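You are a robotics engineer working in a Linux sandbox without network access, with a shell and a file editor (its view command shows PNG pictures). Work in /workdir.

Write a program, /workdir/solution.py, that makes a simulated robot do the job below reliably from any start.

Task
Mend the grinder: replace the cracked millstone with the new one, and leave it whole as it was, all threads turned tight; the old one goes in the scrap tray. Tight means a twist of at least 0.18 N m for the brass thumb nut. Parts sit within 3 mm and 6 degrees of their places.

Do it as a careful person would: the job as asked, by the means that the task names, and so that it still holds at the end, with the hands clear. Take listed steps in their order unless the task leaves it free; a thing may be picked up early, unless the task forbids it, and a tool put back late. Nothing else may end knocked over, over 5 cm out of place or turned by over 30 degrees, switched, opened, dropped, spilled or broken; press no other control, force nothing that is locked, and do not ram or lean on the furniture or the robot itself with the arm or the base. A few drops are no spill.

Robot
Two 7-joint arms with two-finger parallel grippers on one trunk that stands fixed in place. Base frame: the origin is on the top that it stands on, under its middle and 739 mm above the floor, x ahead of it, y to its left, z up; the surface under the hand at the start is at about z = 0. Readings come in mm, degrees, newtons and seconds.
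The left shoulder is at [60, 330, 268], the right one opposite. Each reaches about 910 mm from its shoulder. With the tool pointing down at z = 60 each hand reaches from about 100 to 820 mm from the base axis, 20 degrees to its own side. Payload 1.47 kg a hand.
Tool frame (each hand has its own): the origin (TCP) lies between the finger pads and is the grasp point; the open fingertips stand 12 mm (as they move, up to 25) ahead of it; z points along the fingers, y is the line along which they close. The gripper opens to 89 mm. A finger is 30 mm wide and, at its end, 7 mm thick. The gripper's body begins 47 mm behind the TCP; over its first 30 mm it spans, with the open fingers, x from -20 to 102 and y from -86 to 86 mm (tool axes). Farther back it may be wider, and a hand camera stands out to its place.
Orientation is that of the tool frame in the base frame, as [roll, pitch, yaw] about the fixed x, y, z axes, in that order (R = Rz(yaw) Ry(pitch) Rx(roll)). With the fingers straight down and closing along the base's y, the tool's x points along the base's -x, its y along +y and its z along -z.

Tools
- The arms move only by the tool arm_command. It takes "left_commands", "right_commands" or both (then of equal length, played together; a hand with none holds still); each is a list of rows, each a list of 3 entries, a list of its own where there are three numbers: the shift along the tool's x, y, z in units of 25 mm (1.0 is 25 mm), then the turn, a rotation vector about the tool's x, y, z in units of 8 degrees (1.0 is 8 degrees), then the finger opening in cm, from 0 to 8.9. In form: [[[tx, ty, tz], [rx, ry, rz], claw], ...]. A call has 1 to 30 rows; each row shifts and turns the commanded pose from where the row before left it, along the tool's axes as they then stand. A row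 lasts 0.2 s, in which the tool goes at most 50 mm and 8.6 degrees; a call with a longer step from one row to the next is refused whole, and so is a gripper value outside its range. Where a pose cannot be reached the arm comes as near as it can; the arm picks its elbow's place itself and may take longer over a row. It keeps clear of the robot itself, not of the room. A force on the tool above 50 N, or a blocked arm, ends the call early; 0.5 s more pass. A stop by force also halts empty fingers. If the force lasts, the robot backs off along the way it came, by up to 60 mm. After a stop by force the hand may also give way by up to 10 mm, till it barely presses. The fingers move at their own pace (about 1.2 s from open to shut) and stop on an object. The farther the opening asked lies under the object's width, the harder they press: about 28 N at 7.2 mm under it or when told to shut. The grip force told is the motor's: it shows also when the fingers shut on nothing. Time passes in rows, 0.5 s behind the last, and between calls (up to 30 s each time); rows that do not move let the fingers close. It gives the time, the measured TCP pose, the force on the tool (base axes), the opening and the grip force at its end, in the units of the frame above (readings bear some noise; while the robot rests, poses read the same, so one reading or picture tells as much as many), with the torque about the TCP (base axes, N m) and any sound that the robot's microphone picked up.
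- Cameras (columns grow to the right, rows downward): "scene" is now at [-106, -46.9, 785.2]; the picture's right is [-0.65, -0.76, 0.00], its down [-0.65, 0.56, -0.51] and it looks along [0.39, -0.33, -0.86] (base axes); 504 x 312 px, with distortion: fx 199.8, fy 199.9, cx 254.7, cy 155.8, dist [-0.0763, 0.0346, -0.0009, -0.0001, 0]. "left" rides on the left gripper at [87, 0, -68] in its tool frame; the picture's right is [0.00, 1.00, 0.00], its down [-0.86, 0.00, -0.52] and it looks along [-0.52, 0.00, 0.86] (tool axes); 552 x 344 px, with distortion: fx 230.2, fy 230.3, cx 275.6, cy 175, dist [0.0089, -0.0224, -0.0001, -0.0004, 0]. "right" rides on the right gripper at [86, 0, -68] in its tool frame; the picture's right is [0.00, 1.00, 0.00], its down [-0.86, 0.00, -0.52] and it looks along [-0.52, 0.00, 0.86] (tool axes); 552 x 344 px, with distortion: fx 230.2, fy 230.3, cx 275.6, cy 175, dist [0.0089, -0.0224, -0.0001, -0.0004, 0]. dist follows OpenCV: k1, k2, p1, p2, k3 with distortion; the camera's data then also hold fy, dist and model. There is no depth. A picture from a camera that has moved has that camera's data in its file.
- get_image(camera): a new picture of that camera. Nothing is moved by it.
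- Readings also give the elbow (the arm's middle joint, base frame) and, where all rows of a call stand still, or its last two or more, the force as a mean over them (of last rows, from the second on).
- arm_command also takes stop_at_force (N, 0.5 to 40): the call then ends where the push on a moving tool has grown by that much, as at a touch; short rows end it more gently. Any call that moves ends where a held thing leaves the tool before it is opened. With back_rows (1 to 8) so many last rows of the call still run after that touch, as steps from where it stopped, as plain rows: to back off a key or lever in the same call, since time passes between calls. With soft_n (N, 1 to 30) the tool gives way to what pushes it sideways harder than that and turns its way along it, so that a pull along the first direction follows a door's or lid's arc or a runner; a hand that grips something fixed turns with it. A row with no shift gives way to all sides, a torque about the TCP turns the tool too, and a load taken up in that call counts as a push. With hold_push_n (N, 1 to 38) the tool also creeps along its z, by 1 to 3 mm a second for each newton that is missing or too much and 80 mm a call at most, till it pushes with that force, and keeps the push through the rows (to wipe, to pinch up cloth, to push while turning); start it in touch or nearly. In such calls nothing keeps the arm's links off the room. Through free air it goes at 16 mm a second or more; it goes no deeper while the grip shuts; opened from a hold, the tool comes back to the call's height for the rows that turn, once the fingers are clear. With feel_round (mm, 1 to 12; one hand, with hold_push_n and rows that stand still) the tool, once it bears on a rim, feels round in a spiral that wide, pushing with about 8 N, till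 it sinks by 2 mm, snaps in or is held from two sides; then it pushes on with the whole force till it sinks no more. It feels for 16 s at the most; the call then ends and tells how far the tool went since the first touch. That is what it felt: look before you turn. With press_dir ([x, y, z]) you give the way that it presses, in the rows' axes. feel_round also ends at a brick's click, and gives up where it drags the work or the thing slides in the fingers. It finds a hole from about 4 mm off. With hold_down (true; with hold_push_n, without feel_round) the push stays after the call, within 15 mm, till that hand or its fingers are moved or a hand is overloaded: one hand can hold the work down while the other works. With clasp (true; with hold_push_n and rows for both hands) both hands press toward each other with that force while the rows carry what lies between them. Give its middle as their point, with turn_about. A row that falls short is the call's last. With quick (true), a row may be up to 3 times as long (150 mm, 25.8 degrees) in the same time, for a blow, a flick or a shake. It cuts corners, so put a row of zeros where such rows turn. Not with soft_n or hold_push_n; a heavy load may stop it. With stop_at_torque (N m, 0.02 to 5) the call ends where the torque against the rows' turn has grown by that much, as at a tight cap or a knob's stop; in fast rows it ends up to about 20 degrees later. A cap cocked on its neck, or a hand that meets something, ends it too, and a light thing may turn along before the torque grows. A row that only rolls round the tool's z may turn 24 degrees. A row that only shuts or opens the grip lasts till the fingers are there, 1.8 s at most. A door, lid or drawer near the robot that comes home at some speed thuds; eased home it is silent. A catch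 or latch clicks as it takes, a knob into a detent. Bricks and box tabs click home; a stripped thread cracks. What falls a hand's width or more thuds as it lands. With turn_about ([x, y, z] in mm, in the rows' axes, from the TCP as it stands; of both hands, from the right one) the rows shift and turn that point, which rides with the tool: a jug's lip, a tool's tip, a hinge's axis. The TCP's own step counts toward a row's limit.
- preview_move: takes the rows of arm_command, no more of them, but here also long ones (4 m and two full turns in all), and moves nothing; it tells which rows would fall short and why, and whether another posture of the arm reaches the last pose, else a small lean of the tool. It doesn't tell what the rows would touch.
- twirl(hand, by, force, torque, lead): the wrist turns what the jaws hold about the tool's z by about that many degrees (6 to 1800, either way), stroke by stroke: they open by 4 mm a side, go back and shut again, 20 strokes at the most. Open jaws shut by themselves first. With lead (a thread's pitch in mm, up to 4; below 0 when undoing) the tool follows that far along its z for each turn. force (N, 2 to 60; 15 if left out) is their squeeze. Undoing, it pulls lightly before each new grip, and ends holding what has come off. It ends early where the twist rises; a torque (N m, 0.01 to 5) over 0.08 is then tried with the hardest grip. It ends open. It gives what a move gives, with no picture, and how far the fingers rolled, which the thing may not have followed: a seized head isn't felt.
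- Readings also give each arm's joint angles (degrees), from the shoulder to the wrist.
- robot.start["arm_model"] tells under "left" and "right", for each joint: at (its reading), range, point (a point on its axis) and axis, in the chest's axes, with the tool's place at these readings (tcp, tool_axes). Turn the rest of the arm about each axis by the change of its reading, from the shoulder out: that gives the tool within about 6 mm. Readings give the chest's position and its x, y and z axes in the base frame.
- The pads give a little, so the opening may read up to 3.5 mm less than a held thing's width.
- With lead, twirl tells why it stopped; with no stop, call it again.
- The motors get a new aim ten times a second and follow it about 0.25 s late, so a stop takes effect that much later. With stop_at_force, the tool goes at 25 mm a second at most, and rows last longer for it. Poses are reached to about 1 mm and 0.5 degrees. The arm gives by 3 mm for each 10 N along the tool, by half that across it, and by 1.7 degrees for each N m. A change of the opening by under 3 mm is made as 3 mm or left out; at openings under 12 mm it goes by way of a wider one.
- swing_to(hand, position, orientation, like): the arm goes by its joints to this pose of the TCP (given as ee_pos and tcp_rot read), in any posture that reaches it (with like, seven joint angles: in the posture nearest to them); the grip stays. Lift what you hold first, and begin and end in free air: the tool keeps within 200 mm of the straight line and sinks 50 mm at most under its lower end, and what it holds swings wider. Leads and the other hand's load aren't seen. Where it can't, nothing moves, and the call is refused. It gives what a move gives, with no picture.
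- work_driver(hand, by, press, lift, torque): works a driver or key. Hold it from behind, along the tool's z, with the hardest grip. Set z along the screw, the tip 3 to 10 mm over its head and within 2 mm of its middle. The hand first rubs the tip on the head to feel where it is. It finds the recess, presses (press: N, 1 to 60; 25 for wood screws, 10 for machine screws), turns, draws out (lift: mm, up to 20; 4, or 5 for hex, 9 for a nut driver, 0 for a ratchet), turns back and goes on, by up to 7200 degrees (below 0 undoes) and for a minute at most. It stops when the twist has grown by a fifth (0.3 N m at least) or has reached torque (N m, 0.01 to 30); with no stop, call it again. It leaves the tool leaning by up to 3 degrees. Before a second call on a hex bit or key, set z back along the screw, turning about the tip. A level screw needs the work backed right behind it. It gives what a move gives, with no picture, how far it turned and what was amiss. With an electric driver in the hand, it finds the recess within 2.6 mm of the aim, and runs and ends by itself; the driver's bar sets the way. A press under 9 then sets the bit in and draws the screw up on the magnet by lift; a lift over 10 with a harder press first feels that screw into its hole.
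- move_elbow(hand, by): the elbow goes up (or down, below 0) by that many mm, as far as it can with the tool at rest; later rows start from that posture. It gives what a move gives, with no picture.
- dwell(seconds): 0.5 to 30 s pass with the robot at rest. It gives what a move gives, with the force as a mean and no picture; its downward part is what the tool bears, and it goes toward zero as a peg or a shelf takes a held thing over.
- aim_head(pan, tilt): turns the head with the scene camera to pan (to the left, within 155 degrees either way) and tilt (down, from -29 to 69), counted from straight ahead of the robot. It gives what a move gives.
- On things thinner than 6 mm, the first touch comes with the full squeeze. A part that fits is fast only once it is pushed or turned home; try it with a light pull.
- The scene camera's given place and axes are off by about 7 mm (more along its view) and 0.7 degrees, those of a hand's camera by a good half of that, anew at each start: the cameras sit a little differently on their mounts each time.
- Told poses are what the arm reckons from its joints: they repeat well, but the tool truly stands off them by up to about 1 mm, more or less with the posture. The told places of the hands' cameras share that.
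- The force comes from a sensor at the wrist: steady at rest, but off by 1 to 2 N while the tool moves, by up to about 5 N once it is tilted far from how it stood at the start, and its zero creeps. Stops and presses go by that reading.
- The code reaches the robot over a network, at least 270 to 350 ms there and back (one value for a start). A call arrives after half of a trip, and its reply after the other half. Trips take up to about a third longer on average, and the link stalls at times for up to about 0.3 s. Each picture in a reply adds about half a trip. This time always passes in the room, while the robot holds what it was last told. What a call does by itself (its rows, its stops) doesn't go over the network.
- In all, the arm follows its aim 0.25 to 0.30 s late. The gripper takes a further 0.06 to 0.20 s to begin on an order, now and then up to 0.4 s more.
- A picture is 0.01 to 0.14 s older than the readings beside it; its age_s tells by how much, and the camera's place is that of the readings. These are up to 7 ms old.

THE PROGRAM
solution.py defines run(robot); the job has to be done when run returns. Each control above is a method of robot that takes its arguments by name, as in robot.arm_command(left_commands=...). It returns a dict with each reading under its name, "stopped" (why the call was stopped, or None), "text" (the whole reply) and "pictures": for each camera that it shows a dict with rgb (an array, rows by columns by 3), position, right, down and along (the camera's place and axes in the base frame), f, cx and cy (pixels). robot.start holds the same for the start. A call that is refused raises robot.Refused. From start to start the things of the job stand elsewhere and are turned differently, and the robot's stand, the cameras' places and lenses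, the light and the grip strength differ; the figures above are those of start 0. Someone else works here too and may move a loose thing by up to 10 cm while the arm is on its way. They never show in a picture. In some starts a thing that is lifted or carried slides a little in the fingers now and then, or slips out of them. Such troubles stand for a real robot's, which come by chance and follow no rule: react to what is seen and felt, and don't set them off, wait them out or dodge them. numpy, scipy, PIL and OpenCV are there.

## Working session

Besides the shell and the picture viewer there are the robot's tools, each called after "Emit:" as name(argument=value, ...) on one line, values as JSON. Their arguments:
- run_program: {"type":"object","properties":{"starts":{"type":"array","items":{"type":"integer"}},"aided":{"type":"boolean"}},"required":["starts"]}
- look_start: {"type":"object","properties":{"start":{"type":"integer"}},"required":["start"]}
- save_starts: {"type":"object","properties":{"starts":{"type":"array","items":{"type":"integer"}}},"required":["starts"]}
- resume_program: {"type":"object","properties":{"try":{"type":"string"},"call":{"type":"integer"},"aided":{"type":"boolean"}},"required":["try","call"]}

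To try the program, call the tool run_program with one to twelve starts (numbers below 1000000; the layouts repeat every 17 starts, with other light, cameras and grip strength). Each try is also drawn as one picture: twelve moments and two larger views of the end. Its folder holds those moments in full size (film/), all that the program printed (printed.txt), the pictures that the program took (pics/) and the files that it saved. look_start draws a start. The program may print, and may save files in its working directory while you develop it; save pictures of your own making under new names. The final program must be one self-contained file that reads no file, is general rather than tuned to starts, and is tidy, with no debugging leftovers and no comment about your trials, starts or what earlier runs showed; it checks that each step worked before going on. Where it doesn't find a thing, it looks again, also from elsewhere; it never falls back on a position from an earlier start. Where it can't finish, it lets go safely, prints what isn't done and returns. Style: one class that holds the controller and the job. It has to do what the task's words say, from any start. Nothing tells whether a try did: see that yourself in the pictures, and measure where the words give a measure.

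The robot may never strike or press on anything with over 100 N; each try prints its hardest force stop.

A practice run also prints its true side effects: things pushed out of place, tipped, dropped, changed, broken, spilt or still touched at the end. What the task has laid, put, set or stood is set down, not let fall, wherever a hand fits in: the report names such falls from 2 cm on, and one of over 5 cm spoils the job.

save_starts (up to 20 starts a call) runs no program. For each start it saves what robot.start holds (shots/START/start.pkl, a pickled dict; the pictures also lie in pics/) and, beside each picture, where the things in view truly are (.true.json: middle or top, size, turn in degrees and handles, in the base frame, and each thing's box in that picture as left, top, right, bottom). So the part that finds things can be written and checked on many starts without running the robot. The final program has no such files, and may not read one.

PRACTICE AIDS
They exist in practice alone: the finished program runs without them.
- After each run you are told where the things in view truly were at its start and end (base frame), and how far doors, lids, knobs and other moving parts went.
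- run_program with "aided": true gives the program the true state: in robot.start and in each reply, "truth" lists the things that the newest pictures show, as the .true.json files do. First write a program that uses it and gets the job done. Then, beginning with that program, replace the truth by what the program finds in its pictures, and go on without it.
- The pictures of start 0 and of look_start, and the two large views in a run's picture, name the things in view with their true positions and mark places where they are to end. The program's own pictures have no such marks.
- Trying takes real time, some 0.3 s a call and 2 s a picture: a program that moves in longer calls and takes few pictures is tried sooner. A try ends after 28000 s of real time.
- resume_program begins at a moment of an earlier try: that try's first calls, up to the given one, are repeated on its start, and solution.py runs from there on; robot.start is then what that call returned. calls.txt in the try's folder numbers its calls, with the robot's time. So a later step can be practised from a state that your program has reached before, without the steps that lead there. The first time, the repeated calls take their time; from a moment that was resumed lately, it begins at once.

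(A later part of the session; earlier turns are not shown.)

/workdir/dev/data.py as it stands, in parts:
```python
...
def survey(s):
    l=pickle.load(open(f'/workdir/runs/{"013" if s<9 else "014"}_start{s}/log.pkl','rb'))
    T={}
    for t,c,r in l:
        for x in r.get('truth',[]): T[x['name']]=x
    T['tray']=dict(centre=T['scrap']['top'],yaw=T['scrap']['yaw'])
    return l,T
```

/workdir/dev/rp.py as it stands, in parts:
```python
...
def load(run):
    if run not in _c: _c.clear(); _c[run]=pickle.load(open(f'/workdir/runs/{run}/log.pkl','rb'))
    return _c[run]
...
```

```bash
cd /workdir && cat dev/tail.py dev/build.sh dev/lg.sh dev/lf.sh dev/rp.py dev/replay.py dev/t6.py dev/fake.py; ls runs | tail -30; nproc
```

```text
# ---------------------------------------------------------------- DEV ONLY
import pickle, traceback, time, copy
np.set_printoptions(precision=1, suppress=True, linewidth=220)
RESUME = None


class Proxy:
    def __init__(s, robot, replay=None):
        s.r = robot; s.Refused = robot.Refused; s.start = replay[0][2] if replay else robot.start
        s.log = [('start', {}, s.start)]; s.replay = replay or []; s.f = open('log.txt', 'w'); s.depth = 0
        s.truth = {}; s.ctx = []; s.pics = 0; s.note(s.start); s.t = 0

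    def note(s, rep):
        for x in rep.get('truth', []) or []: s.truth[x['name']] = x

    def w(s, *a):
        print('  ' * s.depth + ' '.join(str(x) for x in a), file=s.f, flush=True)

    def __getattr__(s, name):
        def f(**kw):
            n = len(s.log)
            if n < len(s.replay):
                nm, k0, rep = s.replay[n]
                assert nm == name, (n, nm, name)
                if isinstance(rep, str):
                    s.log.append((name, kw, rep)); raise s.Refused(rep)
            else:
                try: rep = getattr(s.r, name)(**kw)
                except s.Refused as e:
                    s.log.append((name, kw, str(e))); s.w(f'#{n}', name, 'REFUSED', e); raise
            s.log.append((name, kw, rep)); s.note(rep)
            h = kw.get('hand') or ('left' if 'left_commands' in kw else 'right')
            if name == 'get_image': s.w(f'#{n} pic', kw['camera']); return rep
            s.t = rep['time_s']
            opts = {k: (len(v) if k.endswith('commands') else v) for k, v in kw.items() if k not in ('hand', 'position', 'orientation', 'like')}
            R = Rotation.from_euler('xyz', rep[h + '_tcp_rot'], degrees=True).as_matrix()
            yl = np.array([wrap(heading(R[:, 1]) + 90), np.degrees(np.arctan2(-R[2, 0], -R[2, 2])), np.degrees(np.arcsin(R[2, 1]))])
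            s.w(f'#{n} {s.t:.0f}s', name.replace('arm_command', 'cmd'), h[0], ' '.join(f'{k.replace("left_commands", "n").replace("right_commands", "n")}={v}' for k, v in opts.items()), np.array(rep[h + '_ee_pos']), yl,
                'F', np.array(rep[h + '_ft_force']), 'Tz', rep[h + '_ft_torque'][2], 'op', rep[h + '_opening'], 'STOP ' + rep['stopped'][:(60 if name == 'arm_command' else 300)] if rep['stopped'] else '')
            extra = [l for l in rep['text'].split('\n') if l and not l.startswith(('left_', 'right_', 'chest', 'head', 'time_s', 'truth', 'stopped', 'Stopped'))]
            if extra and (name != 'arm_command' or 'sound' in ' '.join(extra) or 'feel_round' in kw): s.w('    ', ' | '.join(extra)[:400])
            return rep
        return f


TRUE = dict(base='grinder base', tray='scrap', nut='brass thumb nut')


def true_pose(P, name):
    t = P.truth.get(TRUE.get(name, name)) or next((v for k, v in P.truth.items() if name in k), None)
    if not t: return None
    if name == 'tray': return np.r_[t['top'][:2], 0], t['yaw'], 0
    return np.array(t['centre']) - [0, 0, t['size'][2] / 2], t['yaw'], t.get('tilt')


def versus(P, name, pose, job, hand=None):
    t = true_pose(P, name)
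    text = f'{name} at {pose[0]} yaw {heading(pose[1][:, 0]):.1f} tilt {np.degrees(np.arccos(min(pose[1][2, 2], 1))):.1f}'
    if t is None: return text
    centre = pose[0] + pose[1] @ [37.5, 0, 20] - 20 * UP if name == 'crank' else pose[0]
    if name not in ('base', 'tray', 'crank'):
        half = SHAPES[name]['turned'][0][1][-1][0] / 2; centre = pose[0] + half * (pose[1][:, 2] - UP)
    hand = hand or job.worker
    d = (centre - t[0]) @ turn(job.stance(hand)[3] * UP) if hand else centre - t[0]
    return text + f' ERR {d} true yaw {t[1]} tilt {t[2]}'


def run(robot):
    replay = None
    if RESUME: replay = pickle.load(open(f'/workdir/runs/{RESUME[0]}/log.pkl', 'rb'))['log'][:RESUME[1] + 1]
    P = Proxy(robot, replay)
    g = globals(); last = {}
    for fn in ('fit', 'match'):
        def wrapf(fn, f0):
            def f(*a, **k):
                r = f0(*a, **k); last[fn] = round(float(r[1]), 2); return r
            return f
        g[fn] = wrapf(fn, g[fn])
    def trace(name):
        f0 = getattr(GrinderJob, name)
        def f(self, *a, **k):
            vis = name.startswith('locate')
            if not vis: P.w('>', name, *[x for x in a if isinstance(x, (str, int, float, list))]); P.depth += 1
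            else:
                before = copy.deepcopy(dict(stack=self.stack, places=self.places, held=self.held, worker=self.worker))
                last.clear()
            t0 = time.process_time()
            try: r = f0(self, *a, **k)
            except Exception as e:
                P.w('!!', name, repr(e), last if vis else ''); raise
            finally:
                if not vis: P.depth -= 1
                else: P.ctx.append(dict(fn=name, call=len(P.log) - 1, args=[x for x in a if not isinstance(x, SimpleNamespace)], truth=dict(P.truth), state={k: v for k, v in self.state.items() if k.startswith(('left', 'right'))}, mounts=copy.deepcopy(self.mounts), colour=self.table_colour, after=copy.deepcopy(dict(places=self.places, held=self.held)), **before))
            if vis:
                what = 'base' if name == 'locate_base' else self.held.name if name == 'locate_load' else a[0]
                pose = self.places['base'] if name == 'locate_base' else self.load_pose() if name == 'locate_load' else r
                P.ctx[-1]['result'] = (what, pose)
                P.w('=', name, versus(P, what, pose, self, self.held.hand if self.held else None), last, f'off {self.held.pose[0]}' if name == 'locate_load' else '', f'{time.process_time() - t0:.1f}s')
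            if name == 'calibrate': P.w('= mount', self.mounts[a[0]], versus(P, 'base', self.places['base'], self), last)
            if name == 'choose_station': P.w('= station', self.worker, round(self.station_yaw))
            return r
        setattr(GrinderJob, name, f)
    for name in dir(GrinderJob):
        if name.startswith('locate') or name in TRACED: trace(name)
    job = GrinderJob(P); t0 = time.process_time()
    try: job.run()
    except Exception:
        P.w(traceback.format_exc()); print(traceback.format_exc()[-300:])
    finally:
        pickle.dump(dict(log=P.log, ctx=P.ctx), open('log.pkl', 'wb'))
        print('calls', len(P.log), 'time', P.t, 'cpu', round(time.process_time() - t0))


TRACED = 'start_thread run_down back_off survey calibrate choose_station take_off park scrap fetch pick put_on set_down unscrew screw_on tighten withdraw release_seated recover find_again give_up regain unmount inspect'.split()
#!/bin/bash
# build.sh [dev [try call]]
cd /workdir
cat src/a_head.py src/b_job.py > solution.py
if [ "$1" = dev ]; then cat dev/tail.py >> solution.py; [ -n "$2" ] && sed -i "s/^RESUME = None/RESUME = ('$2', $3)/" solution.py; fi
python -c "import ast;ast.parse(open('solution.py').read())"
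#!/bin/bash
# lg.sh run from to : log lines between two call numbers
awk -v a=$2 -v b=${3:-99999} '{ if (match($0,/#[0-9]+ /)) n=substr($0,RSTART+1,RLENGTH-2)+0; if (n>=a && n<=b && $0 !~ /pic (left|right|scene)$/ && $0 !~ /^ *(File|~|\^|try:|self\.|Traceback|raise)/) print }' /workdir/runs/$1/log.txt | sed -E 's/ +/ /g; s/\[ /[/g; s/stopped in row/row/; s/\((left|right) hand\)//; s/the force on the tool changed.*/force/; s/stop_at_force/saf/; s/true yaw/ty/' | cut -c1-${W:-200}
#!/bin/bash
W=175 /workdir/dev/lg.sh "$@" | sed -E 's/yaw [-0-9.]+ tilt 0.0 //; s/ [0-9.]+s$//; s/ Tz [-0-9.]+//; s/ cmd / /; s/: the force on the tool cha.*/ force/; s/ ty [-0-9.]+ tilt 0 / /; s/.match.: /m/; s/.fit.: /f/'
"""Replay helpers: contexts of the locate calls of a dev run."""
import sys,pickle,copy; sys.path[:0]=['/workdir/dev']
exec(open('/workdir/src/a_head.py').read()+open('/workdir/src/b_job.py').read())
np.set_printoptions(precision=1, suppress=True, linewidth=220)
import re
_t=open('/workdir/dev/tail.py').read(); exec(_t[_t.index('TRUE ='):_t.index('def run(robot)')])
class Fake:
    Refused=ValueError
    def __init__(s,start): s.start=start; s.next=None
    def get_image(s,camera): return s.next
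_c={}
def load(run):
    if run not in _c: _c.clear(); _c[run]=pickle.load(open(f'/workdir/runs/{run}/log.pkl','rb'))
    return _c[run]
def setup(run,c):
    L=load(run)['log']; r=Fake(L[0][2]); j=GrinderJob(r); c=copy.deepcopy(c)
    j.state.update(c['state']); j.stack=c['stack']; j.places=c['places']; j.held=c['held']; j.worker=c['worker']; j.mounts=c['mounts']; j.table_colour=c['colour']
    n=c['call']
    while L[n][0]!='get_image': n-=1
    r.next=L[n][2]; r.truth=c['truth']; return j,j.look(L[n][1]['camera']),r
def overlay(v,items,sc=4,size=(70,70),centre=None,gam=0.6,flip=True,sp=2.5,txt=''):
    allp=[]
    for shape,pose in items:
        P,_=in_sight(v,shape,pose,sp); allp.append(project(v,P@pose[1].T+pose[0]))
    c=(allp[0].min(0)+allp[0].max(0))/2 if centre is None else centre
    M=np.array([[-sc,0,sc*(size[0]+c[0])],[0,-sc,sc*(size[1]+c[1])]],float)
    im=cv2.warpAffine((255*(v.rgb[...,::-1]/255.)**gam).astype(np.uint8),M,(int(2*sc*size[0]),int(2*sc*size[1])),flags=cv2.INTER_CUBIC)
    for q,col in zip(allp,[(255,255,0),(0,0,255),(0,255,0)]):
        for u in q@M[:,:2].T+M[:,2]: cv2.circle(im,(int(round(u[0])),int(round(u[1]))),1,col,-1)
    cv2.putText(im,txt,(4,14),0,0.5,(0,255,255),1)
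    return im
def save(ims,cols):
    while len(ims)%cols: ims.append(ims[0]*0)
    cv2.imwrite('/workdir/view/b.png',np.vstack([np.hstack(ims[i:i+cols]) for i in range(0,len(ims),cols)]))
def show(run,c,sc=3,size=(80,80)):
    j,v,r=setup(run,c); items=[]
    name='base' if c['fn']=='locate_base' else j.held.name if c['fn']=='locate_load' else c['args'][0]
    shape=stacked(j.stack,['base']) if name=='base' else stacked(j.stack,[name],-SEATS[name]) if c['fn']=='locate_mounted' else SHAPES[name]
    prior=j.load_pose() if c['fn']=='locate_load' else (j.places['base'][0]+SEATS[name]*UP,j.places['base'][1]) if c['fn']=='locate_mounted' else j.places[name]
    if 'result' in c: items.append((shape,c['result'][1]))
    items.append((shape,prior))
    return overlay(v,items,sc,size,txt=f"{run} #{c['call']} {c['fn'][7:]} {name}")
if __name__=='__main__':
    ims=[]; sc=float(sys.argv[1]); 
    for a in sys.argv[2:]:
        run,calls=a.split(':')
        for k in calls.split(','):
            for c in load(run)['ctx']:
                if c['call']==int(re.sub('[a-z]','',k)) and (k[-1].isdigit() or (c['fn']+'_t')[7]==k[-1]): ims.append(show(run,c,sc,(240/sc,240/sc)))
    save(ims,min(3,len(ims)))
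"""Run the job offline against a run's recorded replies, up to a call."""
from rp import *
class End(Exception): pass
class Replay:
    Refused=ValueError
    def __init__(s,run,upto): s.L=load(run)['log']; s.start=s.L[0][2]; s.n=0; s.upto=min(upto,len(s.L)-1)
    def __getattr__(s,name):
        def f(**k):
            if s.n>=s.upto: raise End
            s.n+=1; nm,_,rep=s.L[s.n]; assert nm==name,(s.n,nm,name)
            if isinstance(rep,str): raise ValueError(rep)
            return rep
        return f
def replay(run,upto):
    j=GrinderJob(Replay(run,upto))
    try: j.run()
    except End: pass
    return j
from fake import *
import time
ims=[]
for s in [int(a) for a in sys.argv[1:]] or range(17):
    j,V,T=job_for(s); t0=time.time(); vs=V['survey']; j.map_room(vs); out=[]
    for name,tn in (('base','grinder base'),('tray','tray'),('new millstone','new millstone')): j.places[name]=upright([*T[tn]['centre'][:2],0],T[tn]['yaw'])
    j.map_room(vs); j.choose_station(); h=j.worker
    o=j.places['base'][0]; out=[h,round(wrap(j.station_yaw-heading(o-j.arms[h].points[0]))),'wall',round(heading(j.room.wall[0]))]; arrows=[]
    def cross(st,tag,hand=h):
        j.follow=lambda hand,path: put(j,hand,path[-1]) or out.append(f'{tag}:{path[:,2].max():.0f}'*int(path[:,2].max()>max(path[0,2],path[-1,2])+15))
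        try: j.cross(hand,st)
        except LookupError: out.append(tag+':NOWAY'); put(j,hand,st)
    for name in j.stack[:1:-1]:
        st,hov=j.over_grinder(name); j.claw[h]=j.wide(name); cross(hov,'to'+name[:3]); put(j,h,st); j.state[h+'_opening']=GRIPS[name][0]; j.set_claw=lambda h,o:None
        j.close_on(name,h,(o+SEATS[name]*UP,j.places['base'][1])); j.claw[h]=0; j.stack.remove(name); put(j,h,hov)
        p=j.choose_spot(name,[(h,GRIPS[name][2])]); yaw=heading(p[1][:,0])+180*(name=='crank'); cross(j.load_stance(p[0]+HOVER*UP,yaw),'park'+name[:3])
        j.places[name]=p; j.held=None; arrows.append((p[0],yaw))
    j.stack.remove('cracked millstone'); n='cracked millstone'; tr=j.places['tray']; fl=tr[0]+4*UP,tr[1]
    out+=['tray',[round(j.choose_grip(n,fl,k,l,['tray'])[1]) for k,l in ((h,LEAN),('left',0),('right',0))]]; n='new millstone'
    out+=['new',[round(j.choose_grip(n,j.places[n],k,l,[n])[1]) for k,l in ((h,LEAN),('left',0),('right',0))]]
    print(s,*[o for o in out if o!=''],round(time.time()-t0))
    im,P=draw(j,T)
    for p,y in arrows+[(o,j.station_yaw)]: cv2.line(im,P(*p[:2]),P(*(p+110*bearing(y))[:2]),(255,255,0),1)
    ims.append(im[40:-40,50:-30])
save(ims,4)
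import sys; sys.path[:0]=['/workdir/dev']
exec(open('/workdir/src/a_head.py').read()+open('/workdir/src/b_job.py').read())
from data import *
class Fake:
    Refused=ValueError
    def __init__(s,start): s.start=start; s.next=None
    def get_image(s,camera): return s.next
def job_for(s):
    l,T=survey(s); r=Fake(l[0][2]); j=GrinderJob(r); V={}
    for t,c,rep in l[1:]:
        r.next=rep
        if c!='scene':
            p=rep['pictures'][c]; ax=np.array([p['right'],p['down'],p['along']]); R=Rotation.from_matrix(ax.T@np.array([[0,1,0],[-0.857,0,-0.5153],[-0.5153,0,0.857]])).as_matrix()
            j.state[c+'_ee_pos']=np.array(p['position'])-R@[86.5,0,-68]; j.state[c+'_tcp_rot']=Rotation.from_matrix(R).as_euler('xyz',degrees=True)
            if t=='survey': j.rests[c]=SimpleNamespace(stance=j.stance(c),joints=j.natural_postures(c,j.stance(c)[None,None])[0][0,0])
        V.setdefault(t,[]).append(j.look(c))
    for h in HANDS: rest(j,h)
    return j,V,T
def put(j,h,st):
    j.state[h+'_ee_pos']=st[:3]; j.state[h+'_tcp_rot']=Rotation.from_matrix(attitudes(st)).as_euler('xyz',degrees=True); j.state[h+'_joint angles']=j.natural_postures(h,st[None,None])[0][0,0]
def rest(j,h): put(j,h,j.rests[h].stance)
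def draw(j,T=None):
    H=(j.room.gaps<0).sum(-1)*10
    im=np.zeros(H.shape+(3,),np.uint8); im[j.room.table]=(60,80,140); im[H>0]=np.stack([H*0+100,H*.9,H*.9],-1)[H>0]
    im=cv2.resize(im[::-1,::-1],None,fx=2,fy=2,interpolation=0)
    P=lambda x,y:(int((1095-y)/5),int((1095-x)/5))
    n,d=j.room.wall; t=np.array([-n[1],n[0],0]); cv2.line(im,P(*(n*d+900*t)[:2]),P(*(n*d-900*t)[:2]),(0,0,255),1)
    for k,(o,A) in j.places.items():
        pts=outline(SHAPES[k],np.array([0,0,900.]),6)[0]@A.T+o
        for p in pts: cv2.circle(im,P(*p[:2]),0,(0,255,0))
    if T and 'grinder leaflet' in T:
        x=T['grinder leaflet']; b=cv2.boxPoints(((x['centre'][0],x['centre'][1]),tuple(x['size'][:2]),x['yaw'])); cv2.polylines(im,[np.array([P(*p) for p in b])],True,(255,255,255),1)
    for y in (330,-330): cv2.circle(im,P(60,y),10,(255,0,0),1)
    return im,P
def save(ims,cols):
    while len(ims)%cols: ims.append(ims[0]*0)
    cv2.imwrite('/workdir/view/b.png',np.vstack([np.hstack(ims[i:i+cols]) for i in range(0,len(ims),cols)]))
013_start5
013_start6
013_start7
013_start8
014_start10
014_start11
014_start12
014_start13
014_start14
014_start15
014_start16
014_start9
015_start1
015_start18
016_start0
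016_start1
017_start0
017_start1
017_start12
017_start8
018_start0
018_start1
018_start12
018_start16
018_start2
018_start3
018_start6
018_start7
018_start8
018_start9
2
```

```bash
cd /workdir && for s in 0 3; do echo "=== $s"; grep -n '!!' runs/018_start$s/log.txt | head -20; done; cat runs/018_start0/printed.txt | tail -30; ls runs/018_start0
```

```text
=== 0
261:    !! pick LookupError("the fingers didn't get the new millstone") 
262:  !! fetch LookupError("the fingers didn't get the new millstone") 
270:    !! locate LookupError("the new millstone isn't where it was") {'match': 0.21, 'fit': 0.3}
271:    !! pick LookupError("the new millstone isn't where it was") 
272:  !! fetch LookupError("the new millstone isn't where it was") 
278:  !! fetch RuntimeError('no hand has room for the new millstone') 
=== 3
288:    !! pick LookupError("the fingers didn't get the runner stone") 
289:  !! fetch LookupError("the fingers didn't get the runner stone") 
297:    !! locate LookupError("the runner stone isn't where it was") {'match': 0.06, 'fit': 0.04}
298:    !! pick LookupError("the runner stone isn't where it was") 
299:  !! fetch LookupError("the runner stone isn't where it was") 
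306:    !! pick LookupError('the right hand finds no free way') 
307:  !! fetch LookupError('the right hand finds no free way') 
312:    !! pick LookupError('the right hand finds no free way') 
313:  !! fetch LookupError('the right hand finds no free way') 
   self.pick(name, self.ferry_hand(name, self.places[name], [name]), 0)
                    ~~~~~~~~~~~~~~~^^^^^^^^^^^^^^^^^^^^^^^^^^^^^^^^^
  File "solution.py", line 1223, in ferry_hand
    raise RuntimeError(f"no hand has room for the {name}")
RuntimeError: no hand has room for the new millstone

calls 196 time 458.8 cpu 38
calls.txt
film
film.png
log.pkl
log.txt
pics
printed.txt
solution.py
```

```bash
cd /workdir && sed -n 245,280p runs/018_start0/log.txt | cut -c1-220; echo; sed -n 275,315p runs/018_start3/log.txt | cut -c1-220
```

```text
    = locate_load cracked millstone at [ 393.8 -461.2   74.4] yaw -25.0 tilt 0.3 ERR [0.8 0.2 0.4] true yaw -114.0 tilt 0 {'fit': 0.6} off [20.9 -0.2 28.8] 0.0s
    = locate tray at [ 392.5 -467.3   -0.7] yaw 135.0 tilt 0.0 ERR [-0.8  0.4 -0.7] true yaw 135.0 tilt 0 {'match': 0.82, 'fit': 0.84}  0.1s
    #180 430s cmd r n=3 [ 393.6 -467.9   69.3] [-25.   37.9   0. ] F [ 0.1 -1.3  1.3] Tz -0.1 op 58.0 
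    #181 434s cmd r n=29 stop_at_force=2 [ 393.4 -468.    39.5] [-24.9  38.    0.1] F [ 0.6 -1.2  2.7] Tz -0.1 op 58.0 STOP stopped in row 16 (right hand): the force on the tool change
    #182 436s cmd r n=1 [ 393.4 -468.    39.4] [-24.9  38.    0.1] F [ 0.7 -1.5  2.3] Tz -0.1 op 72.4 
    #183 438s cmd r n=5 [ 393.8 -468.1  110.1] [-25.   37.9   0.1] F [ 0.7 -1.4  2. ] Tz -0.1 op 72.4 
    #184 pic right
    = locate cracked millstone at [ 389.  -466.7    1.2] yaw -24.9 tilt 0.0 ERR [-2.9 -1.  -2.8] true yaw -114.0 tilt 0 {'match': 0.79, 'fit': 0.62}  0.0s
> fetch new millstone
  > pick new millstone right 38
    #185 441s cmd r n=6 [ 310.8 -297.6  105.2] [-10.2  38.   -0.2] F [ 0.6 -1.6  1.5] Tz -0.13 op 80.4 
    #186 pic right
    = locate new millstone at [ 309.2 -299.    -0.6] yaw 0.0 tilt 0.0 ERR [ 0.2  0.1 -0.6] true yaw 163.0 tilt 0 {'match': 0.88, 'fit': 0.75}  0.0s
    #187 446s cmd r n=15 stop_at_force=4.0 [ 309.7 -299.    36.2] [-9.8 38.4  0.2] F [ 0.9 -1.5  1.7] Tz -0.13 op 80.4 
    #188 448s cmd r n=1 [ 309.8 -299.    36.4] [-9.8 38.3  0.2] F [ 0.9 -1.6  1.6] Tz -0.13 op 0.0 
    #189 450s cmd r n=1 [ 309.8 -299.    36.3] [-9.8 38.3  0.2] F [ 1.  -1.5  1.6] Tz -0.13 op 79.6 
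    !! pick LookupError("the fingers didn't get the new millstone") 
  !! fetch LookupError("the fingers didn't get the new millstone") 
> back_off
  #190 452s cmd r n=1 [ 309.8 -299.    36.2] [-9.8 38.3  0.2] F [ 1.  -1.6  1.6] Tz -0.13 op 88.4 
  #191 455s cmd r n=13 stop_at_force=15 [ 310.6 -299.9  100.2] [-9.8 38.3  0.2] F [ 1.  -1.6  1.5] Tz -0.14 op 88.4 
> fetch new millstone
  > pick new millstone right 38
    #192 457s cmd r n=1 [ 309.1 -298.5  104.8] [-9.8 38.1 -0.3] F [ 0.6 -1.4  1.5] Tz -0.11 op 80.4 
    #193 pic right
    !! locate LookupError("the new millstone isn't where it was") {'match': 0.21, 'fit': 0.3}
    !! pick LookupError("the new millstone isn't where it was") 
  !! fetch LookupError("the new millstone isn't where it was") 
> back_off
  #194 459s cmd r n=1 [ 309.1 -298.6  104.7] [-10.3  38.1  -0.3] F [ 0.7 -1.8  1.6] Tz -0.15 op 88.4 
> regain
  #195 pic right
> fetch new millstone
  !! fetch RuntimeError('no hand has room for the new millstone') 
Traceback (most recent call last):
  File "solution.py", line 1419, in run

    #200 491s cmd r n=4 [ 202.7 -193.3  166.8] [43.8 37.5  0.1] F [-0.2  0.4  0.1] Tz -0.02 op 71.6 
    #201 pic right
    = locate_base base at [ 201.7 -193.    -0.5] yaw -43.1 tilt 0.0 ERR [ 1.2  0.2 -0.5] true yaw -45.0 tilt 0 {'match': 0.77, 'fit': 0.74}  0.1s
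    = locate_mounted new millstone at [ 202.4 -193.4   84.2] yaw -43.1 tilt 0.0 ERR [-0.   0.9 -0.8] true yaw -32.0 tilt 0 {'fit': 0.68}  0.0s
    #202 494s cmd r n=7 [ 202.6 -194.6  267.6] [43.7 37.7 -0.5] F [-0.2  0.1  0.8] Tz -0.03 op 79.6 
> fetch runner stone
  > pick runner stone right 38
    #203 500s cmd r n=27 [ 341.3 -618.7   99.9] [-46.   37.9  -0.2] F [0.  0.6 0.5] Tz 0.03 op 79.6 
    #204 pic right
    = locate runner stone at [ 340.5 -619.8   -0.5] yaw -46.1 tilt 0.0 ERR [ 0.9 -0.2 -0.5] true yaw -135.0 tilt 0 {'match': 0.86, 'fit': 0.73}  0.0s
    #205 505s cmd r n=15 stop_at_force=4.0 [ 340.8 -620.6   30. ] [-46.1  37.9  -0.2] F [0.1 0.3 0.2] Tz 0.01 op 79.6 
    #206 507s cmd r n=1 [ 340.9 -620.6   30.1] [-46.1  37.9  -0.2] F [0.1 0.2 0.3] Tz 0.01 op 0.0 
    #207 509s cmd r n=1 [ 340.9 -620.6   30.1] [-46.1  37.9  -0.2] F [0.2 0.1 0.4] Tz 0.0 op 80.4 
    !! pick LookupError("the fingers didn't get the runner stone") 
  !! fetch LookupError("the fingers didn't get the runner stone") 
> back_off
  #208 511s cmd r n=1 [ 340.9 -620.6   30.1] [-46.1  37.9  -0.2] F [0.1 0.1 0.3] Tz 0.0 op 88.8 
  #209 514s cmd r n=14 stop_at_force=15 [ 341.4 -619.8  100.3] [-46.1  37.8   0.3] F [0.1 0.2 0. ] Tz 0.0 op 88.8 
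> fetch runner stone
  > pick runner stone right 38
    #210 516s cmd r n=1 [ 339.8 -619.7   99. ] [-46.1  38.4  -0.1] F [-0.1  0.3  0.1] Tz 0.0 op 80.0 
    #211 pic right
    !! locate LookupError("the runner stone isn't where it was") {'match': 0.06, 'fit': 0.04}
    !! pick LookupError("the runner stone isn't where it was") 
  !! fetch LookupError("the runner stone isn't where it was") 
> back_off
  #212 518s cmd r n=1 [ 339.8 -619.7   99. ] [-46.1  38.4  -0.1] F [0.1 0.2 0.1] Tz 0.0 op 88.8 
> regain
  #213 pic right
> fetch runner stone
  > pick runner stone right 38
    !! pick LookupError('the right hand finds no free way') 
  !! fetch LookupError('the right hand finds no free way') 
> back_off
  #214 520s cmd r n=1 [ 339.8 -619.7   99. ] [-46.1  38.4  -0.1] F [-0.1  0.2  0.2] Tz -0.01 op 88.8 
> fetch runner stone
  > pick runner stone right 38
    !! pick LookupError('the right hand finds no free way') 
  !! fetch LookupError('the right hand finds no free way') 
Traceback (most recent call last):
  File "solution.py", line 1301, in run
```

```bash
cd /workdir && cat > dev/tr.py <<'E'
"""truth track of a thing over a run"""
import sys,pickle
run,name=sys.argv[1:3]
L=pickle.load(open(f'/workdir/runs/{run}/log.pkl','rb'))['log']; last=None
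for n,(c,k,r) in enumerate(L):
    if isinstance(r,str): continue
    for t in r.get('truth') or []:
        if name in t['name']:
            cur=(tuple(t['centre']),t.get('yaw'),t.get('tilt'))
            if cur!=last: print(n,c,r.get('time_s'),cur)
            last=cur
E
python dev/tr.py 018_start0 'new mill'; python dev/tr.py 018_start3 'runner'
```

```text
0 start 0.0 ((309.0, -299.0, 9.0), 163.0, 0)
187 arm_command 445.5 ((350.0, -264.0, 9.0), 163.0, 0)
0 start 0.0 ((201.0, -194.0, 112.0), -45.0, 0)
25 twirl 90.2 ((201.0, -195.0, 112.0), -45.0, 0)
29 arm_command 98.2 ((201.0, -194.0, 112.0), -45.0, 0)
159 arm_command 378.3 ((202.0, -194.0, 158.0), -45.0, 0)
160 get_image None ((201.0, -194.0, 158.0), -45.0, 0)
161 arm_command 383.3 ((201.0, -194.0, 242.0), -45.0, 0)
162 arm_command 389.2 ((378.0, -404.0, 309.0), -102.0, 0)
163 arm_command 394.3 ((336.0, -618.0, 79.0), -135.0, 0)
165 arm_command 396.2 ((340.0, -620.0, 39.0), -135.0, 0)
166 arm_command 400.1 ((340.0, -619.0, 9.0), -135.0, 0)
205 arm_command 504.9 ((423.0, -590.0, 9.0), -145.0, 0)
```

```bash
cd /workdir && for s in 1 12; do echo "== $s"; dev/lf.sh 018_start$s 0 | cut -c1-150| head -48; done
```

```text
== 1
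#1 6s l n=27 [330.5 201.4 600.2] [-25.7 -31. 0.1] F [-0.3 -0.2 -0.4] op 88.9 
#2 12s r n=25 [301.3 -151.2 599.8] [36.5 -30.9 0.3] F [-0.2 0.3 -1.2] op 88.9 
> survey
> choose_station
= station right 74
> calibrate right
 #6 29s r n=20 [188. 121.1 295.9] [74.3 -0.2 -0.1] F [-0.1 0. -0.2] op 88.9 
 #7 31s swing_to r [189.2 120. 294.5] [74.2 -0.2 -0.1] F [-0.1 -0.1 0.2] op 88.9 
 #9 34s r n=2 [203.3 120.6 280.3] [73.7 0.3 -0.1] F [0. -0.3 0.2] op 88.9 
 #11 37s swing_to r [204.1 120.2 280.2] [88.1 0.2 -0.1] F [0.2 0.2 0. ] op 88.9 
 #13 41s swing_to r [204. 120.3 280.1] [118.9 0.2 -0.1] F [-0.1 0.1 -0.2] op 88.9 
 #15 46s swing_to r [203.7 120.4 280. ] [162. 0.2 -0.1] F [0. 0.3 -0.1] op 88.9 
 #17 55s swing_to r [204. 120.3 279.9] [-13.8 -0.1 0.1] F [0.1 0.1 0. ] op 88.9 
 #19 63s swing_to r [203.8 120.4 279.7] [73.9 -0.1 0.1] F [0. -0.1 -0.1] op 88.9 
 #20 65s r n=6 [203.8 120.8 290.9] [74. 38. -0.1] F [1.5 -1. 0.9] op 88.9 
 #21 66s swing_to r [203.9 120.8 289.6] [74. 38. -0.2] F [1.5 -1.1 0.7] op 88.9 
= mount [-1.4 1.4 -2.8 0.2 0.7 -0.1] base at [204.4 119.7 -0.1] ERR [-0.4 0.5 -0.1] {m0.68, f0.81}
> choose_station
= station left -26
> choose_station
= station left -26
> calibrate left
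 !! calibrate LookupError('the right hand finds no free way') 
> back_off
 #23 73s r n=1 [203.7 120.9 289.7] [74.1 38. -0.2] F [1.5 -1.1 0.6] op 88.9 
> choose_station
= station left -26
> calibrate left
 !! calibrate LookupError('the right hand finds no free way') 
> back_off
 #24 74s r n=1 [203.7 120.9 289.7] [74.1 38. -0.2] F [1.4 -1. 0.6] op 88.9 
> choose_station
= station left -26
> calibrate left
 !! calibrate LookupError('the right hand finds no free way') 
> back_off
 #25 76s r n=1 [203.7 120.9 289.7] [74.1 38. -0.2] F [1.4 -1. 0.6] op 88.9 
> choose_station
= station left -26
> calibrate left
 !! calibrate LookupError('the right hand finds no free way') 
LookupError: the right hand finds no free way

During handling of the above exception, another exception occurred:

RuntimeError: the right hand finds no free way

== 12
#1 6s l n=29 [349.7 405.2 600.5] [14.5 -31. 0. ] F [0. -0.2 0. ] op 88.7 
#2 12s r n=23 [263.5 -110.1 599.8] [46.9 -31. 0.3] F [1.4 0.1 -0.1] op 88.7 
> survey
> choose_station
= station left -29
> calibrate left
 #6 29s l n=20 [155. 173.7 294.7] [-59. 0.1 0. ] F [-0.2 0.1 -0.1] op 88.7 
 #7 31s swing_to l [155.2 173. 295. ] [-58.8 0.1 0.1] F [-0.2 -0.1 0.1] op 88.7 
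 #9 34s l n=1 [153.2 170.9 280. ] [-58.8 -0. 0. ] F [-0.3 -0.2 -0.1] op 88.7 
 #11 37s swing_to l [153.3 170.9 280. ] [-44.8 -0. -0. ] F [-0.1 -0.1 -0.3] op 88.7 
 #13 41s swing_to l [153.4 170.9 279.9] [-13.6 -0. -0. ] F [-0.3 -0.4 -0.3] op 88.7 
 #15 46s swing_to l [153.4 170.9 279.7] [29.3 -0.1 -0. ] F [-0.4 -0.6 0. ] op 88.7 
 #17 54s swing_to l [153.3 170.9 279.9] [-146.9 0.2 -0.2] F [-0.3 -0.1 0. ] op 88.7 
 #19 62s swing_to l [153.7 170.9 279.7] [-58.9 0.1 -0.1] F [-0.5 -0.2 0. ] op 88.7 
 #20 64s l n=8 [153.6 170.9 290.6] [-28.8 37.9 0.4] F [-0.5 -0.3 0.1] op 88.7 
= mount [0.1 -0.8 -4.9 -0.1 0.2 -0.2] base at [153.7 169.6 0.5] ERR [-1. -0.9 0.5] {m0.5, f0.77}
> choose_station
= station right 34
> choose_station
= station right 34
> calibrate right
 #22 76s l n=20 [349.7 403.4 600.5] [14.6 -31.3 -0.5] F [-0.4 -0.6 0.1] op 88.7 
 #23 80s r n=20 [152.4 171.1 296.5] [79.5 -0.4 -0.2] F [-0.1 0.2 0.2] op 88.7 
 #24 82s swing_to r [153.5 170. 294.7] [79.5 0.2 -0.1] F [0.1 0.3 0. ] op 88.7 
 #26 85s r n=1 [154.3 170. 279.7] [79.2 -0.1 -0.1] F [0.5 -0.2 0.2] op 88.7 
 #28 88s swing_to r [154.3 170.9 280.3] [93.2 -0.2 -0.1] F [0.3 -0.1 0.1] op 88.7 
 #30 92s swing_to r [154.4 169.9 280.3] [124.3 -0.2 -0. ] F [0.2 0.1 0.2] op 88.7 
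 #32 97s swing_to r [154.6 170.5 280.3] [167.6 0.1 0.2] F [0.1 0.2 0. ] op 88.7 
 #34 105s swing_to r [154.3 170.3 280.1] [-8.6 0.1 0.1] F [0.1 0.1 0. ] op 88.7 
 #36 112s swing_to r [154.1 170.5 280.1] [79.2 0.3 -0. ] F [0.3 0.2 0.1] op 88.7 
 #37 115s r n=10 [153.7 170.2 290. ] [34.6 37.9 -0.2] F [-0.8 0.4 0.3] op 88.7 
= mount [-0.8 -0.3 7.8 -0.1 0.6 -0.7] base at [154.9 169.7 -0.2] ERR [-0.3 -0.2 -0.2] {m0.75, f0.73}
> choose_station
= station left -29
> take_off nut
 !! take_off LookupError('the right hand finds no free way') 
> back_off
 #39 122s r n=1 [153.9 170.4 290.1] [34.6 37.9 -0.2] F [-0.4 0.6 0.3] op 88.7 
> take_off nut
 !! take_off LookupError('the right hand finds no free way') 
> back_off
 #40 123s r n=1 [153.9 170.4 290.1] [34.6 37.9 -0.2] F [-0.4 0.5 0.5] op 88.7 
> take_off nut
 !! take_off LookupError('the right hand finds no free way') 
> back_off
 #41 124s r n=1 [153.9 170.4 290.1] [34.6 37.9 -0.2] F [-0.5 0.6 0.6] op 88.7 
> take_off nut
 !! take_off LookupError('the right hand finds no free way') 
```

```bash
cd /workdir && python dev/t6.py 2>&1 | tail -20
```

```text
0 right 0 wall 45 tray [40, -1000, 38] new [21, 24, 21] 3
1 left 30 wall 0 tray [39, 40, -1000] new [36, 14, 40] 2
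2 right 0 wall 45 tray [40, -1000, 37] new [30, 18, -1000] 2
3 right 0 wall 45 parkcov:330 torun:330 parkrun:330 tray [40, -1000, 6] new [39, 15, 25] 3
4 right 0 wall 45 parkrun:330 tray [39, -1000, 20] new [39, 40, 39] 2
5 right 0 wall 45 parkrun:330 tray [40, -1000, 39] new [-20, -11, -1000] 2
6 right 0 wall 0 tray [40, -1000, 11] new [9, 19, 4] 2
7 right 0 wall 45 tray [40, -1000, 35] new [33, 5, -1000] 2
8 left 0 wall 135 tray [40, 40, -1000] new [40, 34, 40] 2
9 right 0 wall 45 parkrun:330 tray [40, -1000, 35] new [0, 10, 15] 2
10 right 0 wall 45 tray [40, -1000, 32] new [40, 16, -1000] 2
11 left 30 wall 1 tray [40, 40, 23] new [38, 31, 35] 2
12 right -45 wall 0 parkcov:330 torun:330 parkrun:370 tray [25, -32, -1000] new [34, 15, 34] 2
13 left 30 wall 0 tray [40, 40, -1000] new [40, 37, 35] 2
14 right 0 wall 45 parkrun:330 tray [40, -1000, 40] new [33, 36, 33] 2
15 right 0 wall 45 tray [40, -1000, 37] new [30, 22, -1000] 2
16 right -45 wall 0 parkhop:330 tocov:330 parkcov:330 torun:330 parkrun:370 tray [40, 15, -1000] new [33, 25, 39] 3
```

View /workdir/view/b.png

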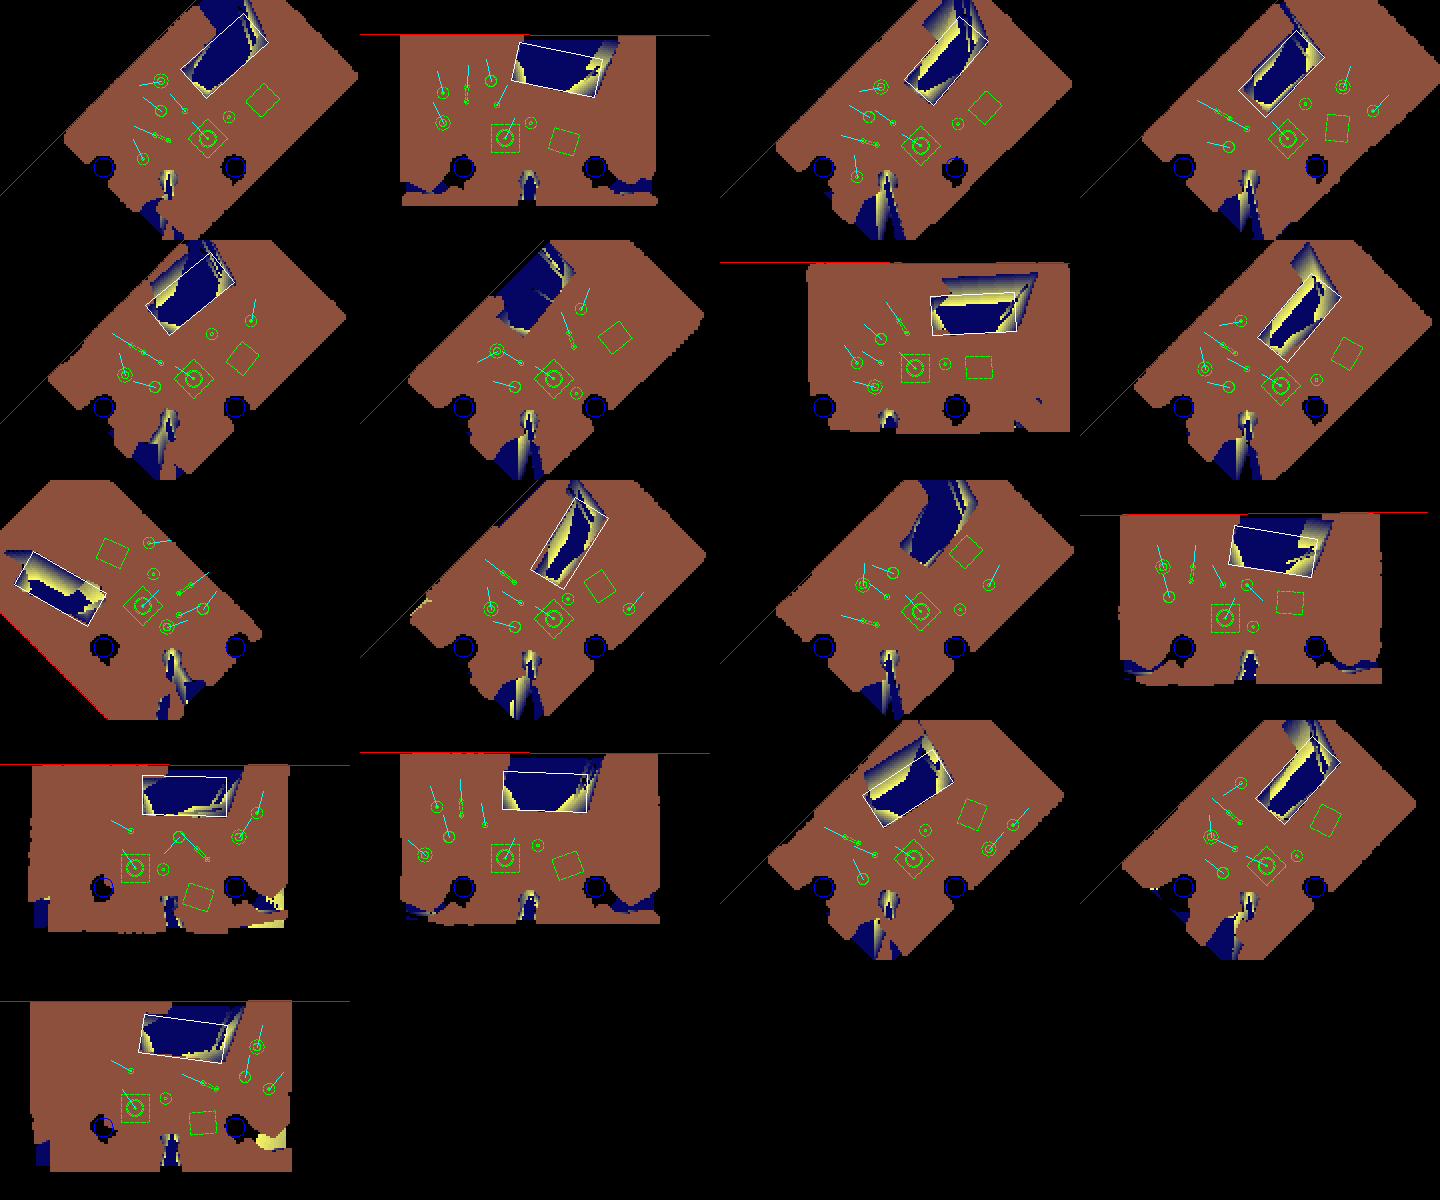

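```bash
cd /workdir && cat dev/data.py dev/lay.py; python - <<'E'
import sys; sys.path[:0]=['dev']
from data import *
import numpy as np
for s in range(17):
    l,T=survey(s)
    print(s,' | '.join(f"{k[:12]} {v.get('centre',v.get('top'))[:2]} {v['yaw']}" for k,v in T.items() if any(x in k for x in('base','tray','new','leaflet'))), '| others:',[k for k in T if not any(x in k for x in('base','tray','new','leaflet','crank','nut','hopper','cover','runner','cracked'))])
E
```

```text
import pickle,glob,numpy as np
def survey(s):
    l=pickle.load(open(f'/workdir/runs/{"013" if s<9 else "014"}_start{s}/log.pkl','rb'))
    T={}
    for t,c,r in l:
        for x in r.get('truth',[]): T[x['name']]=x
    T['tray']=dict(centre=T['scrap']['top'],yaw=T['scrap']['yaw'])
    return l,T
import json,pickle,numpy as np,cv2
ims=[]
for s in range(17):
    t=json.load(open(f'shots/{s}/pics/000_scene.true.json'))['things']
    for c in ('left','right'):
        for x in json.load(open(f'shots/{s}/pics/000_{c}.true.json'))['things']:
            if x['name'] not in [y['name'] for y in t]: t.append(x)
    d={x['name']:x for x in t}
    st=pickle.load(open(f'shots/{s}/start.pkl','rb'))
    g=lambda n:(d[n]['centre'][:2],d[n]['yaw']) if n in d else None
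    print(s,'base',g('grinder base'),'new',g('new millstone'),'tray',g('scrap tray'),'leaf',g('grinder leaflet'),[n for n in d if not any(k in n for k in ('grinder','stone','nut','scrap'))], st['left_ee_pos'],st['right_ee_pos'],st['head pan, tilt'])
    im=np.full((500,400,3),255,np.uint8)
    P=lambda x,y:(int(200-y*0.3),int(400-x*0.3))
    for n,col in (('grinder base',(0,150,0)),('scrap tray',(100,100,100)),('grinder leaflet',(0,0,255)),('new millstone',(0,180,220)),('grinder crank',(0,0,0))):
        if n in d:
            x=d[n]; b=cv2.boxPoints(((x['centre'][0],x['centre'][1]),tuple(x['size'][:2]),x['yaw']))
            cv2.polylines(im,[np.array([P(*p) for p in b])],True,col,1)
    for y in (330,-330): cv2.circle(im,P(60,y),20,(255,0,0),1)
    cv2.circle(im,P(0,0),12,(255,0,0),1); cv2.putText(im,str(s),(5,200),0,0.7,(0,0,0),1)
    im=im[150:450].copy(); cv2.rectangle(im,(0,0),(399,299),(0,0,0),1)
    ims.append(im)
ims+= [ims[0]*0]*3
cv2.imwrite('view/b.png',np.vstack([np.hstack(ims[i:i+4]) for i in range(0,20,4)]))
0 new millston [309.0, -299.0] 163.0 | grinder base [202.0, -194.0] -45.0 | scrap tray [393.0, -468.0] 135.0 | grinder leaf [614.0, -279.0] -48.0 | tray [393.0, -468.0] 135.0 | others: ['scrap']
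1 new millston [279.0, -9.0] -13.0 | grinder leaf [545.0, -140.0] -102.0 | grinder base [205.0, 120.0] -90.0 | scrap tray [186.0, -175.0] -106.0 | tray [186.0, -175.0] -106.0 | others: ['scrap']
2 new millston [276.0, -345.0] -131.0 | scrap tray [357.0, -482.0] -43.0 | grinder leaf [591.0, -289.0] -41.0 | grinder base [166.0, -159.0] -45.0 | tray [357.0, -482.0] -43.0 | others: ['scrap']
3 new millston [375.0, -282.0] -149.0 | scrap tray [254.0, -442.0] 174.0 | grinder leaf [525.0, -161.0] -44.0 | grinder base [201.0, -194.0] -45.0 | tray [254.0, -442.0] 174.0 | others: ['scrap']
4 new millston [424.0, -214.0] 140.0 | grinder leaf [623.0, -106.0] -51.0 | scrap tray [302.0, -368.0] -38.0 | grinder base [201.0, -124.0] -45.0 | tray [302.0, -368.0] -38.0 | others: ['scrap']
5 new millston [128.0, -238.0] -30.0 | scrap tray [407.0, -432.0] -53.0 | grinder base [201.0, -124.0] -45.0 | tray [407.0, -432.0] -53.0 | others: ['scrap']
6 new millston [275.0, -281.0] -27.0 | grinder leaf [525.0, -423.0] -87.0 | scrap tray [257.0, -450.0] -89.0 | grinder base [255.0, -130.0] -90.0 | tray [257.0, -450.0] -89.0 | others: ['scrap']
7 new millston [195.0, -338.0] -61.0 | grinder leaf [507.0, -252.0] -40.0 | scrap tray [326.0, -490.0] -29.0 | grinder base [166.0, -159.0] -45.0 | tray [326.0, -490.0] -29.0 | others: ['scrap']
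8 new millston [424.0, 77.0] 84.0 | grinder leaf [350.0, 543.0] 60.0 | grinder base [265.0, 131.0] 45.0 | scrap tray [528.0, 283.0] 66.0 | tray [528.0, 283.0] 66.0 | others: ['scrap']
9 new millston [300.0, -195.0] 137.0 | grinder base [201.0, -124.0] -45.0 | grinder leaf [576.0, -202.0] -32.0 | scrap tray [363.0, -355.0] -147.0 | tray [363.0, -355.0] -147.0 | others: ['scrap']
10 new millston [247.0, -355.0] -19.0 | grinder base [237.0, -159.0] -45.0 | scrap tray [535.0, -384.0] -43.0 | tray [535.0, -384.0] -43.0 | others: ['scrap']
11 new millston [161.0, -21.0] -91.0 | grinder leaf [537.0, -118.0] -99.0 | scrap tray [281.0, -206.0] -94.0 | grinder base [205.0, 120.0] -90.0 | tray [281.0, -206.0] -94.0 | others: ['scrap']
12 new millston [147.0, 29.0] 1.0 | grinder leaf [515.0, -77.0] -91.0 | grinder base [155.0, 170.0] -90.0 | scrap tray [8.0, -147.0] -108.0 | tray [8.0, -147.0] -108.0 | others: ['scrap']
13 new millston [267.0, -45.0] -120.0 | grinder leaf [535.0, -81.0] -92.0 | grinder base [205.0, 120.0] -90.0 | scrap tray [167.0, -194.0] -70.0 | tray [167.0, -194.0] -70.0 | others: ['scrap']
14 new millston [343.0, -182.0] 113.0 | grinder base [201.0, -124.0] -45.0 | grinder leaf [551.0, -96.0] -57.0 | scrap tray [422.0, -416.0] -21.0 | tray [422.0, -416.0] -21.0 | others: ['scrap']
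15 new millston [214.0, -239.0] 153.0 | grinder base [166.0, -88.0] -45.0 | scrap tray [392.0, -384.0] -27.0 | grinder leaf [592.0, -247.0] -42.0 | tray [392.0, -384.0] -27.0 | others: ['scrap']
16 new millston [202.0, 16.0] -159.0 | grinder leaf [500.0, -70.0] -98.0 | grinder base [155.0, 170.0] -90.0 | scrap tray [80.0, -170.0] -85.0 | tray [80.0, -170.0] -85.0 | others: ['scrap']
```

```bash
cd /workdir && grep -n '!!' runs/018_start2/log.txt | head -3; python dev/tr.py 018_start2 crank | tail -12; n=$(grep -n -m1 '!!' runs/018_start2/log.txt | cut -d: -f1); sed -n $((n-14)),$((n+14))p runs/018_start2/log.txt | cut -c1-250
```

```text
139:    !! set_down LookupError('the crank slipped out of the fingers') 
140:  !! park LookupError('the crank slipped out of the fingers') 
226:    !! set_down LookupError('the right hand was stopped on its way: the arm fell short') 
0 start 0.0 ((193.0, -186.0, 219.0), -45.0, 0)
29 arm_command 97.5 ((193.0, -186.0, 218.0), -45.0, 2)
35 arm_command 108.8 ((193.0, -187.0, 217.0), -45.0, 4)
36 arm_command 110.5 ((194.0, -187.0, 217.0), -44.0, 4)
41 arm_command 120.4 ((193.0, -187.0, 216.0), -45.0, 6)
109 arm_command 255.1 ((194.0, -187.0, 216.0), -45.0, 5)
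110 arm_command 256.6 ((193.0, -186.0, 222.0), -45.0, 1)
111 arm_command 259.5 ((193.0, -185.0, 271.0), -45.0, 1)
113 arm_command 265.0 ((221.0, 154.0, 14.0), -101.0, 77)
114 arm_command 266.4 ((225.0, 155.0, 10.0), -95.0, 91)
  #106 249s cmd r n=13 [ 167.5 -159.2  277.4] [135.3  -0.1   0. ] F [-0.6  0.2  0.6] Tz 0.01 op 41.1 
  #107 pic right
  = locate_base base at [ 166.5 -158.9    0.2] yaw -44.7 tilt 0.0 ERR [-0.3 -0.4  0.2] true yaw -45.0 tilt 0 {'match': 0.75, 'fit': 0.7}  0.2s
  = locate_mounted crank at [ 166.4 -158.9  199.3] yaw -45.5 tilt 5.8 ERR [-0.7 -0.7 -0.7] true yaw -45.0 tilt 6 {'fit': 0.65}  0.1s
  #108 254s cmd r n=12 stop_at_force=4.0 [ 168.5 -160.3  225.5] [134.2  -6.1  -0.2] F [0.1 0.4 0.4] Tz 0.03 op 41.1 
  #109 255s cmd r n=1 [ 168.2 -160.6  225.5] [134.2  -6.1  -0.2] F [-0.4  0.   0.5] Tz 0.05 op 19.2 
  #110 257s cmd r n=3 [ 167.  -159.6  227.8] [134.8   0.1  -0. ] F [-1.2  1.  -1.2] Tz 0.02 op 19.2 
  > withdraw 276.08163867977566
    #111 260s cmd r n=10 stop_at_force=12 [ 167.2 -159.1  276.5] [134.8   0.1  -0. ] F [-0.6  0.4 -0.9] Tz 0.01 op 19.2 
    #112 pic right
    = locate_base base at [ 166.9 -158.7    0.3] yaw -44.8 tilt 0.0 ERR [-0.4 -0.9  0.3] true yaw -45.0 tilt 0 {'match': 0.81, 'fit': 0.72}  0.2s
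> park
  > set_down
    #113 265s cmd r n=19 [191.5 130.3  95.9] [74.  -0.1  0.2] F [0.1 0.4 0.6] Tz 0.02 op 0.0 STOP stopped in row 19 (right hand): the held thing left the tool
    !! set_down LookupError('the crank slipped out of the fingers') 
  !! park LookupError('the crank slipped out of the fingers') 
> back_off
  #114 266s cmd r n=1 [191.4 130.4  95.9] [74.1 -0.2  0.2] F [-0.4  0.3  0.3] Tz 0.01 op 14.1 
  #115 268s cmd r n=1 stop_at_force=15 [191.3 130.6 100.1] [74.1 -0.3  0.2] F [-0.5  0.4  0.1] Tz 0.01 op 14.1 
> regain
  #116 pic right
  > survey
    #117 274s cmd r n=18 [ 395.2 -109.5  510.3] [ 33.6 -13.5  -0.2] F [-0.1  0.1  0.3] Tz -0.02 op 14.1 
    #118 278s cmd r n=18 [ 342.3 -425.2  600. ] [-19.  -30.9   0.3] F [0.3 0.2 0.1] Tz -0.02 op 14.1 
    #119 279s cmd l n=1 [271.6 118.  600.4] [-45.  -31.1  -0.1] F [0.4 0.9 1. ] Tz -0.09 op 88.8 
    #120 280s aim_head r pan=-32.0 tilt=59.6 [ 342.6 -425.7  600.6] [-19.  -30.9   0.3] F [0.2 0.1 0.2] Tz -0.03 op 14.1 
    #121 pic left
    #122 pic right
    #123 pic scene
```

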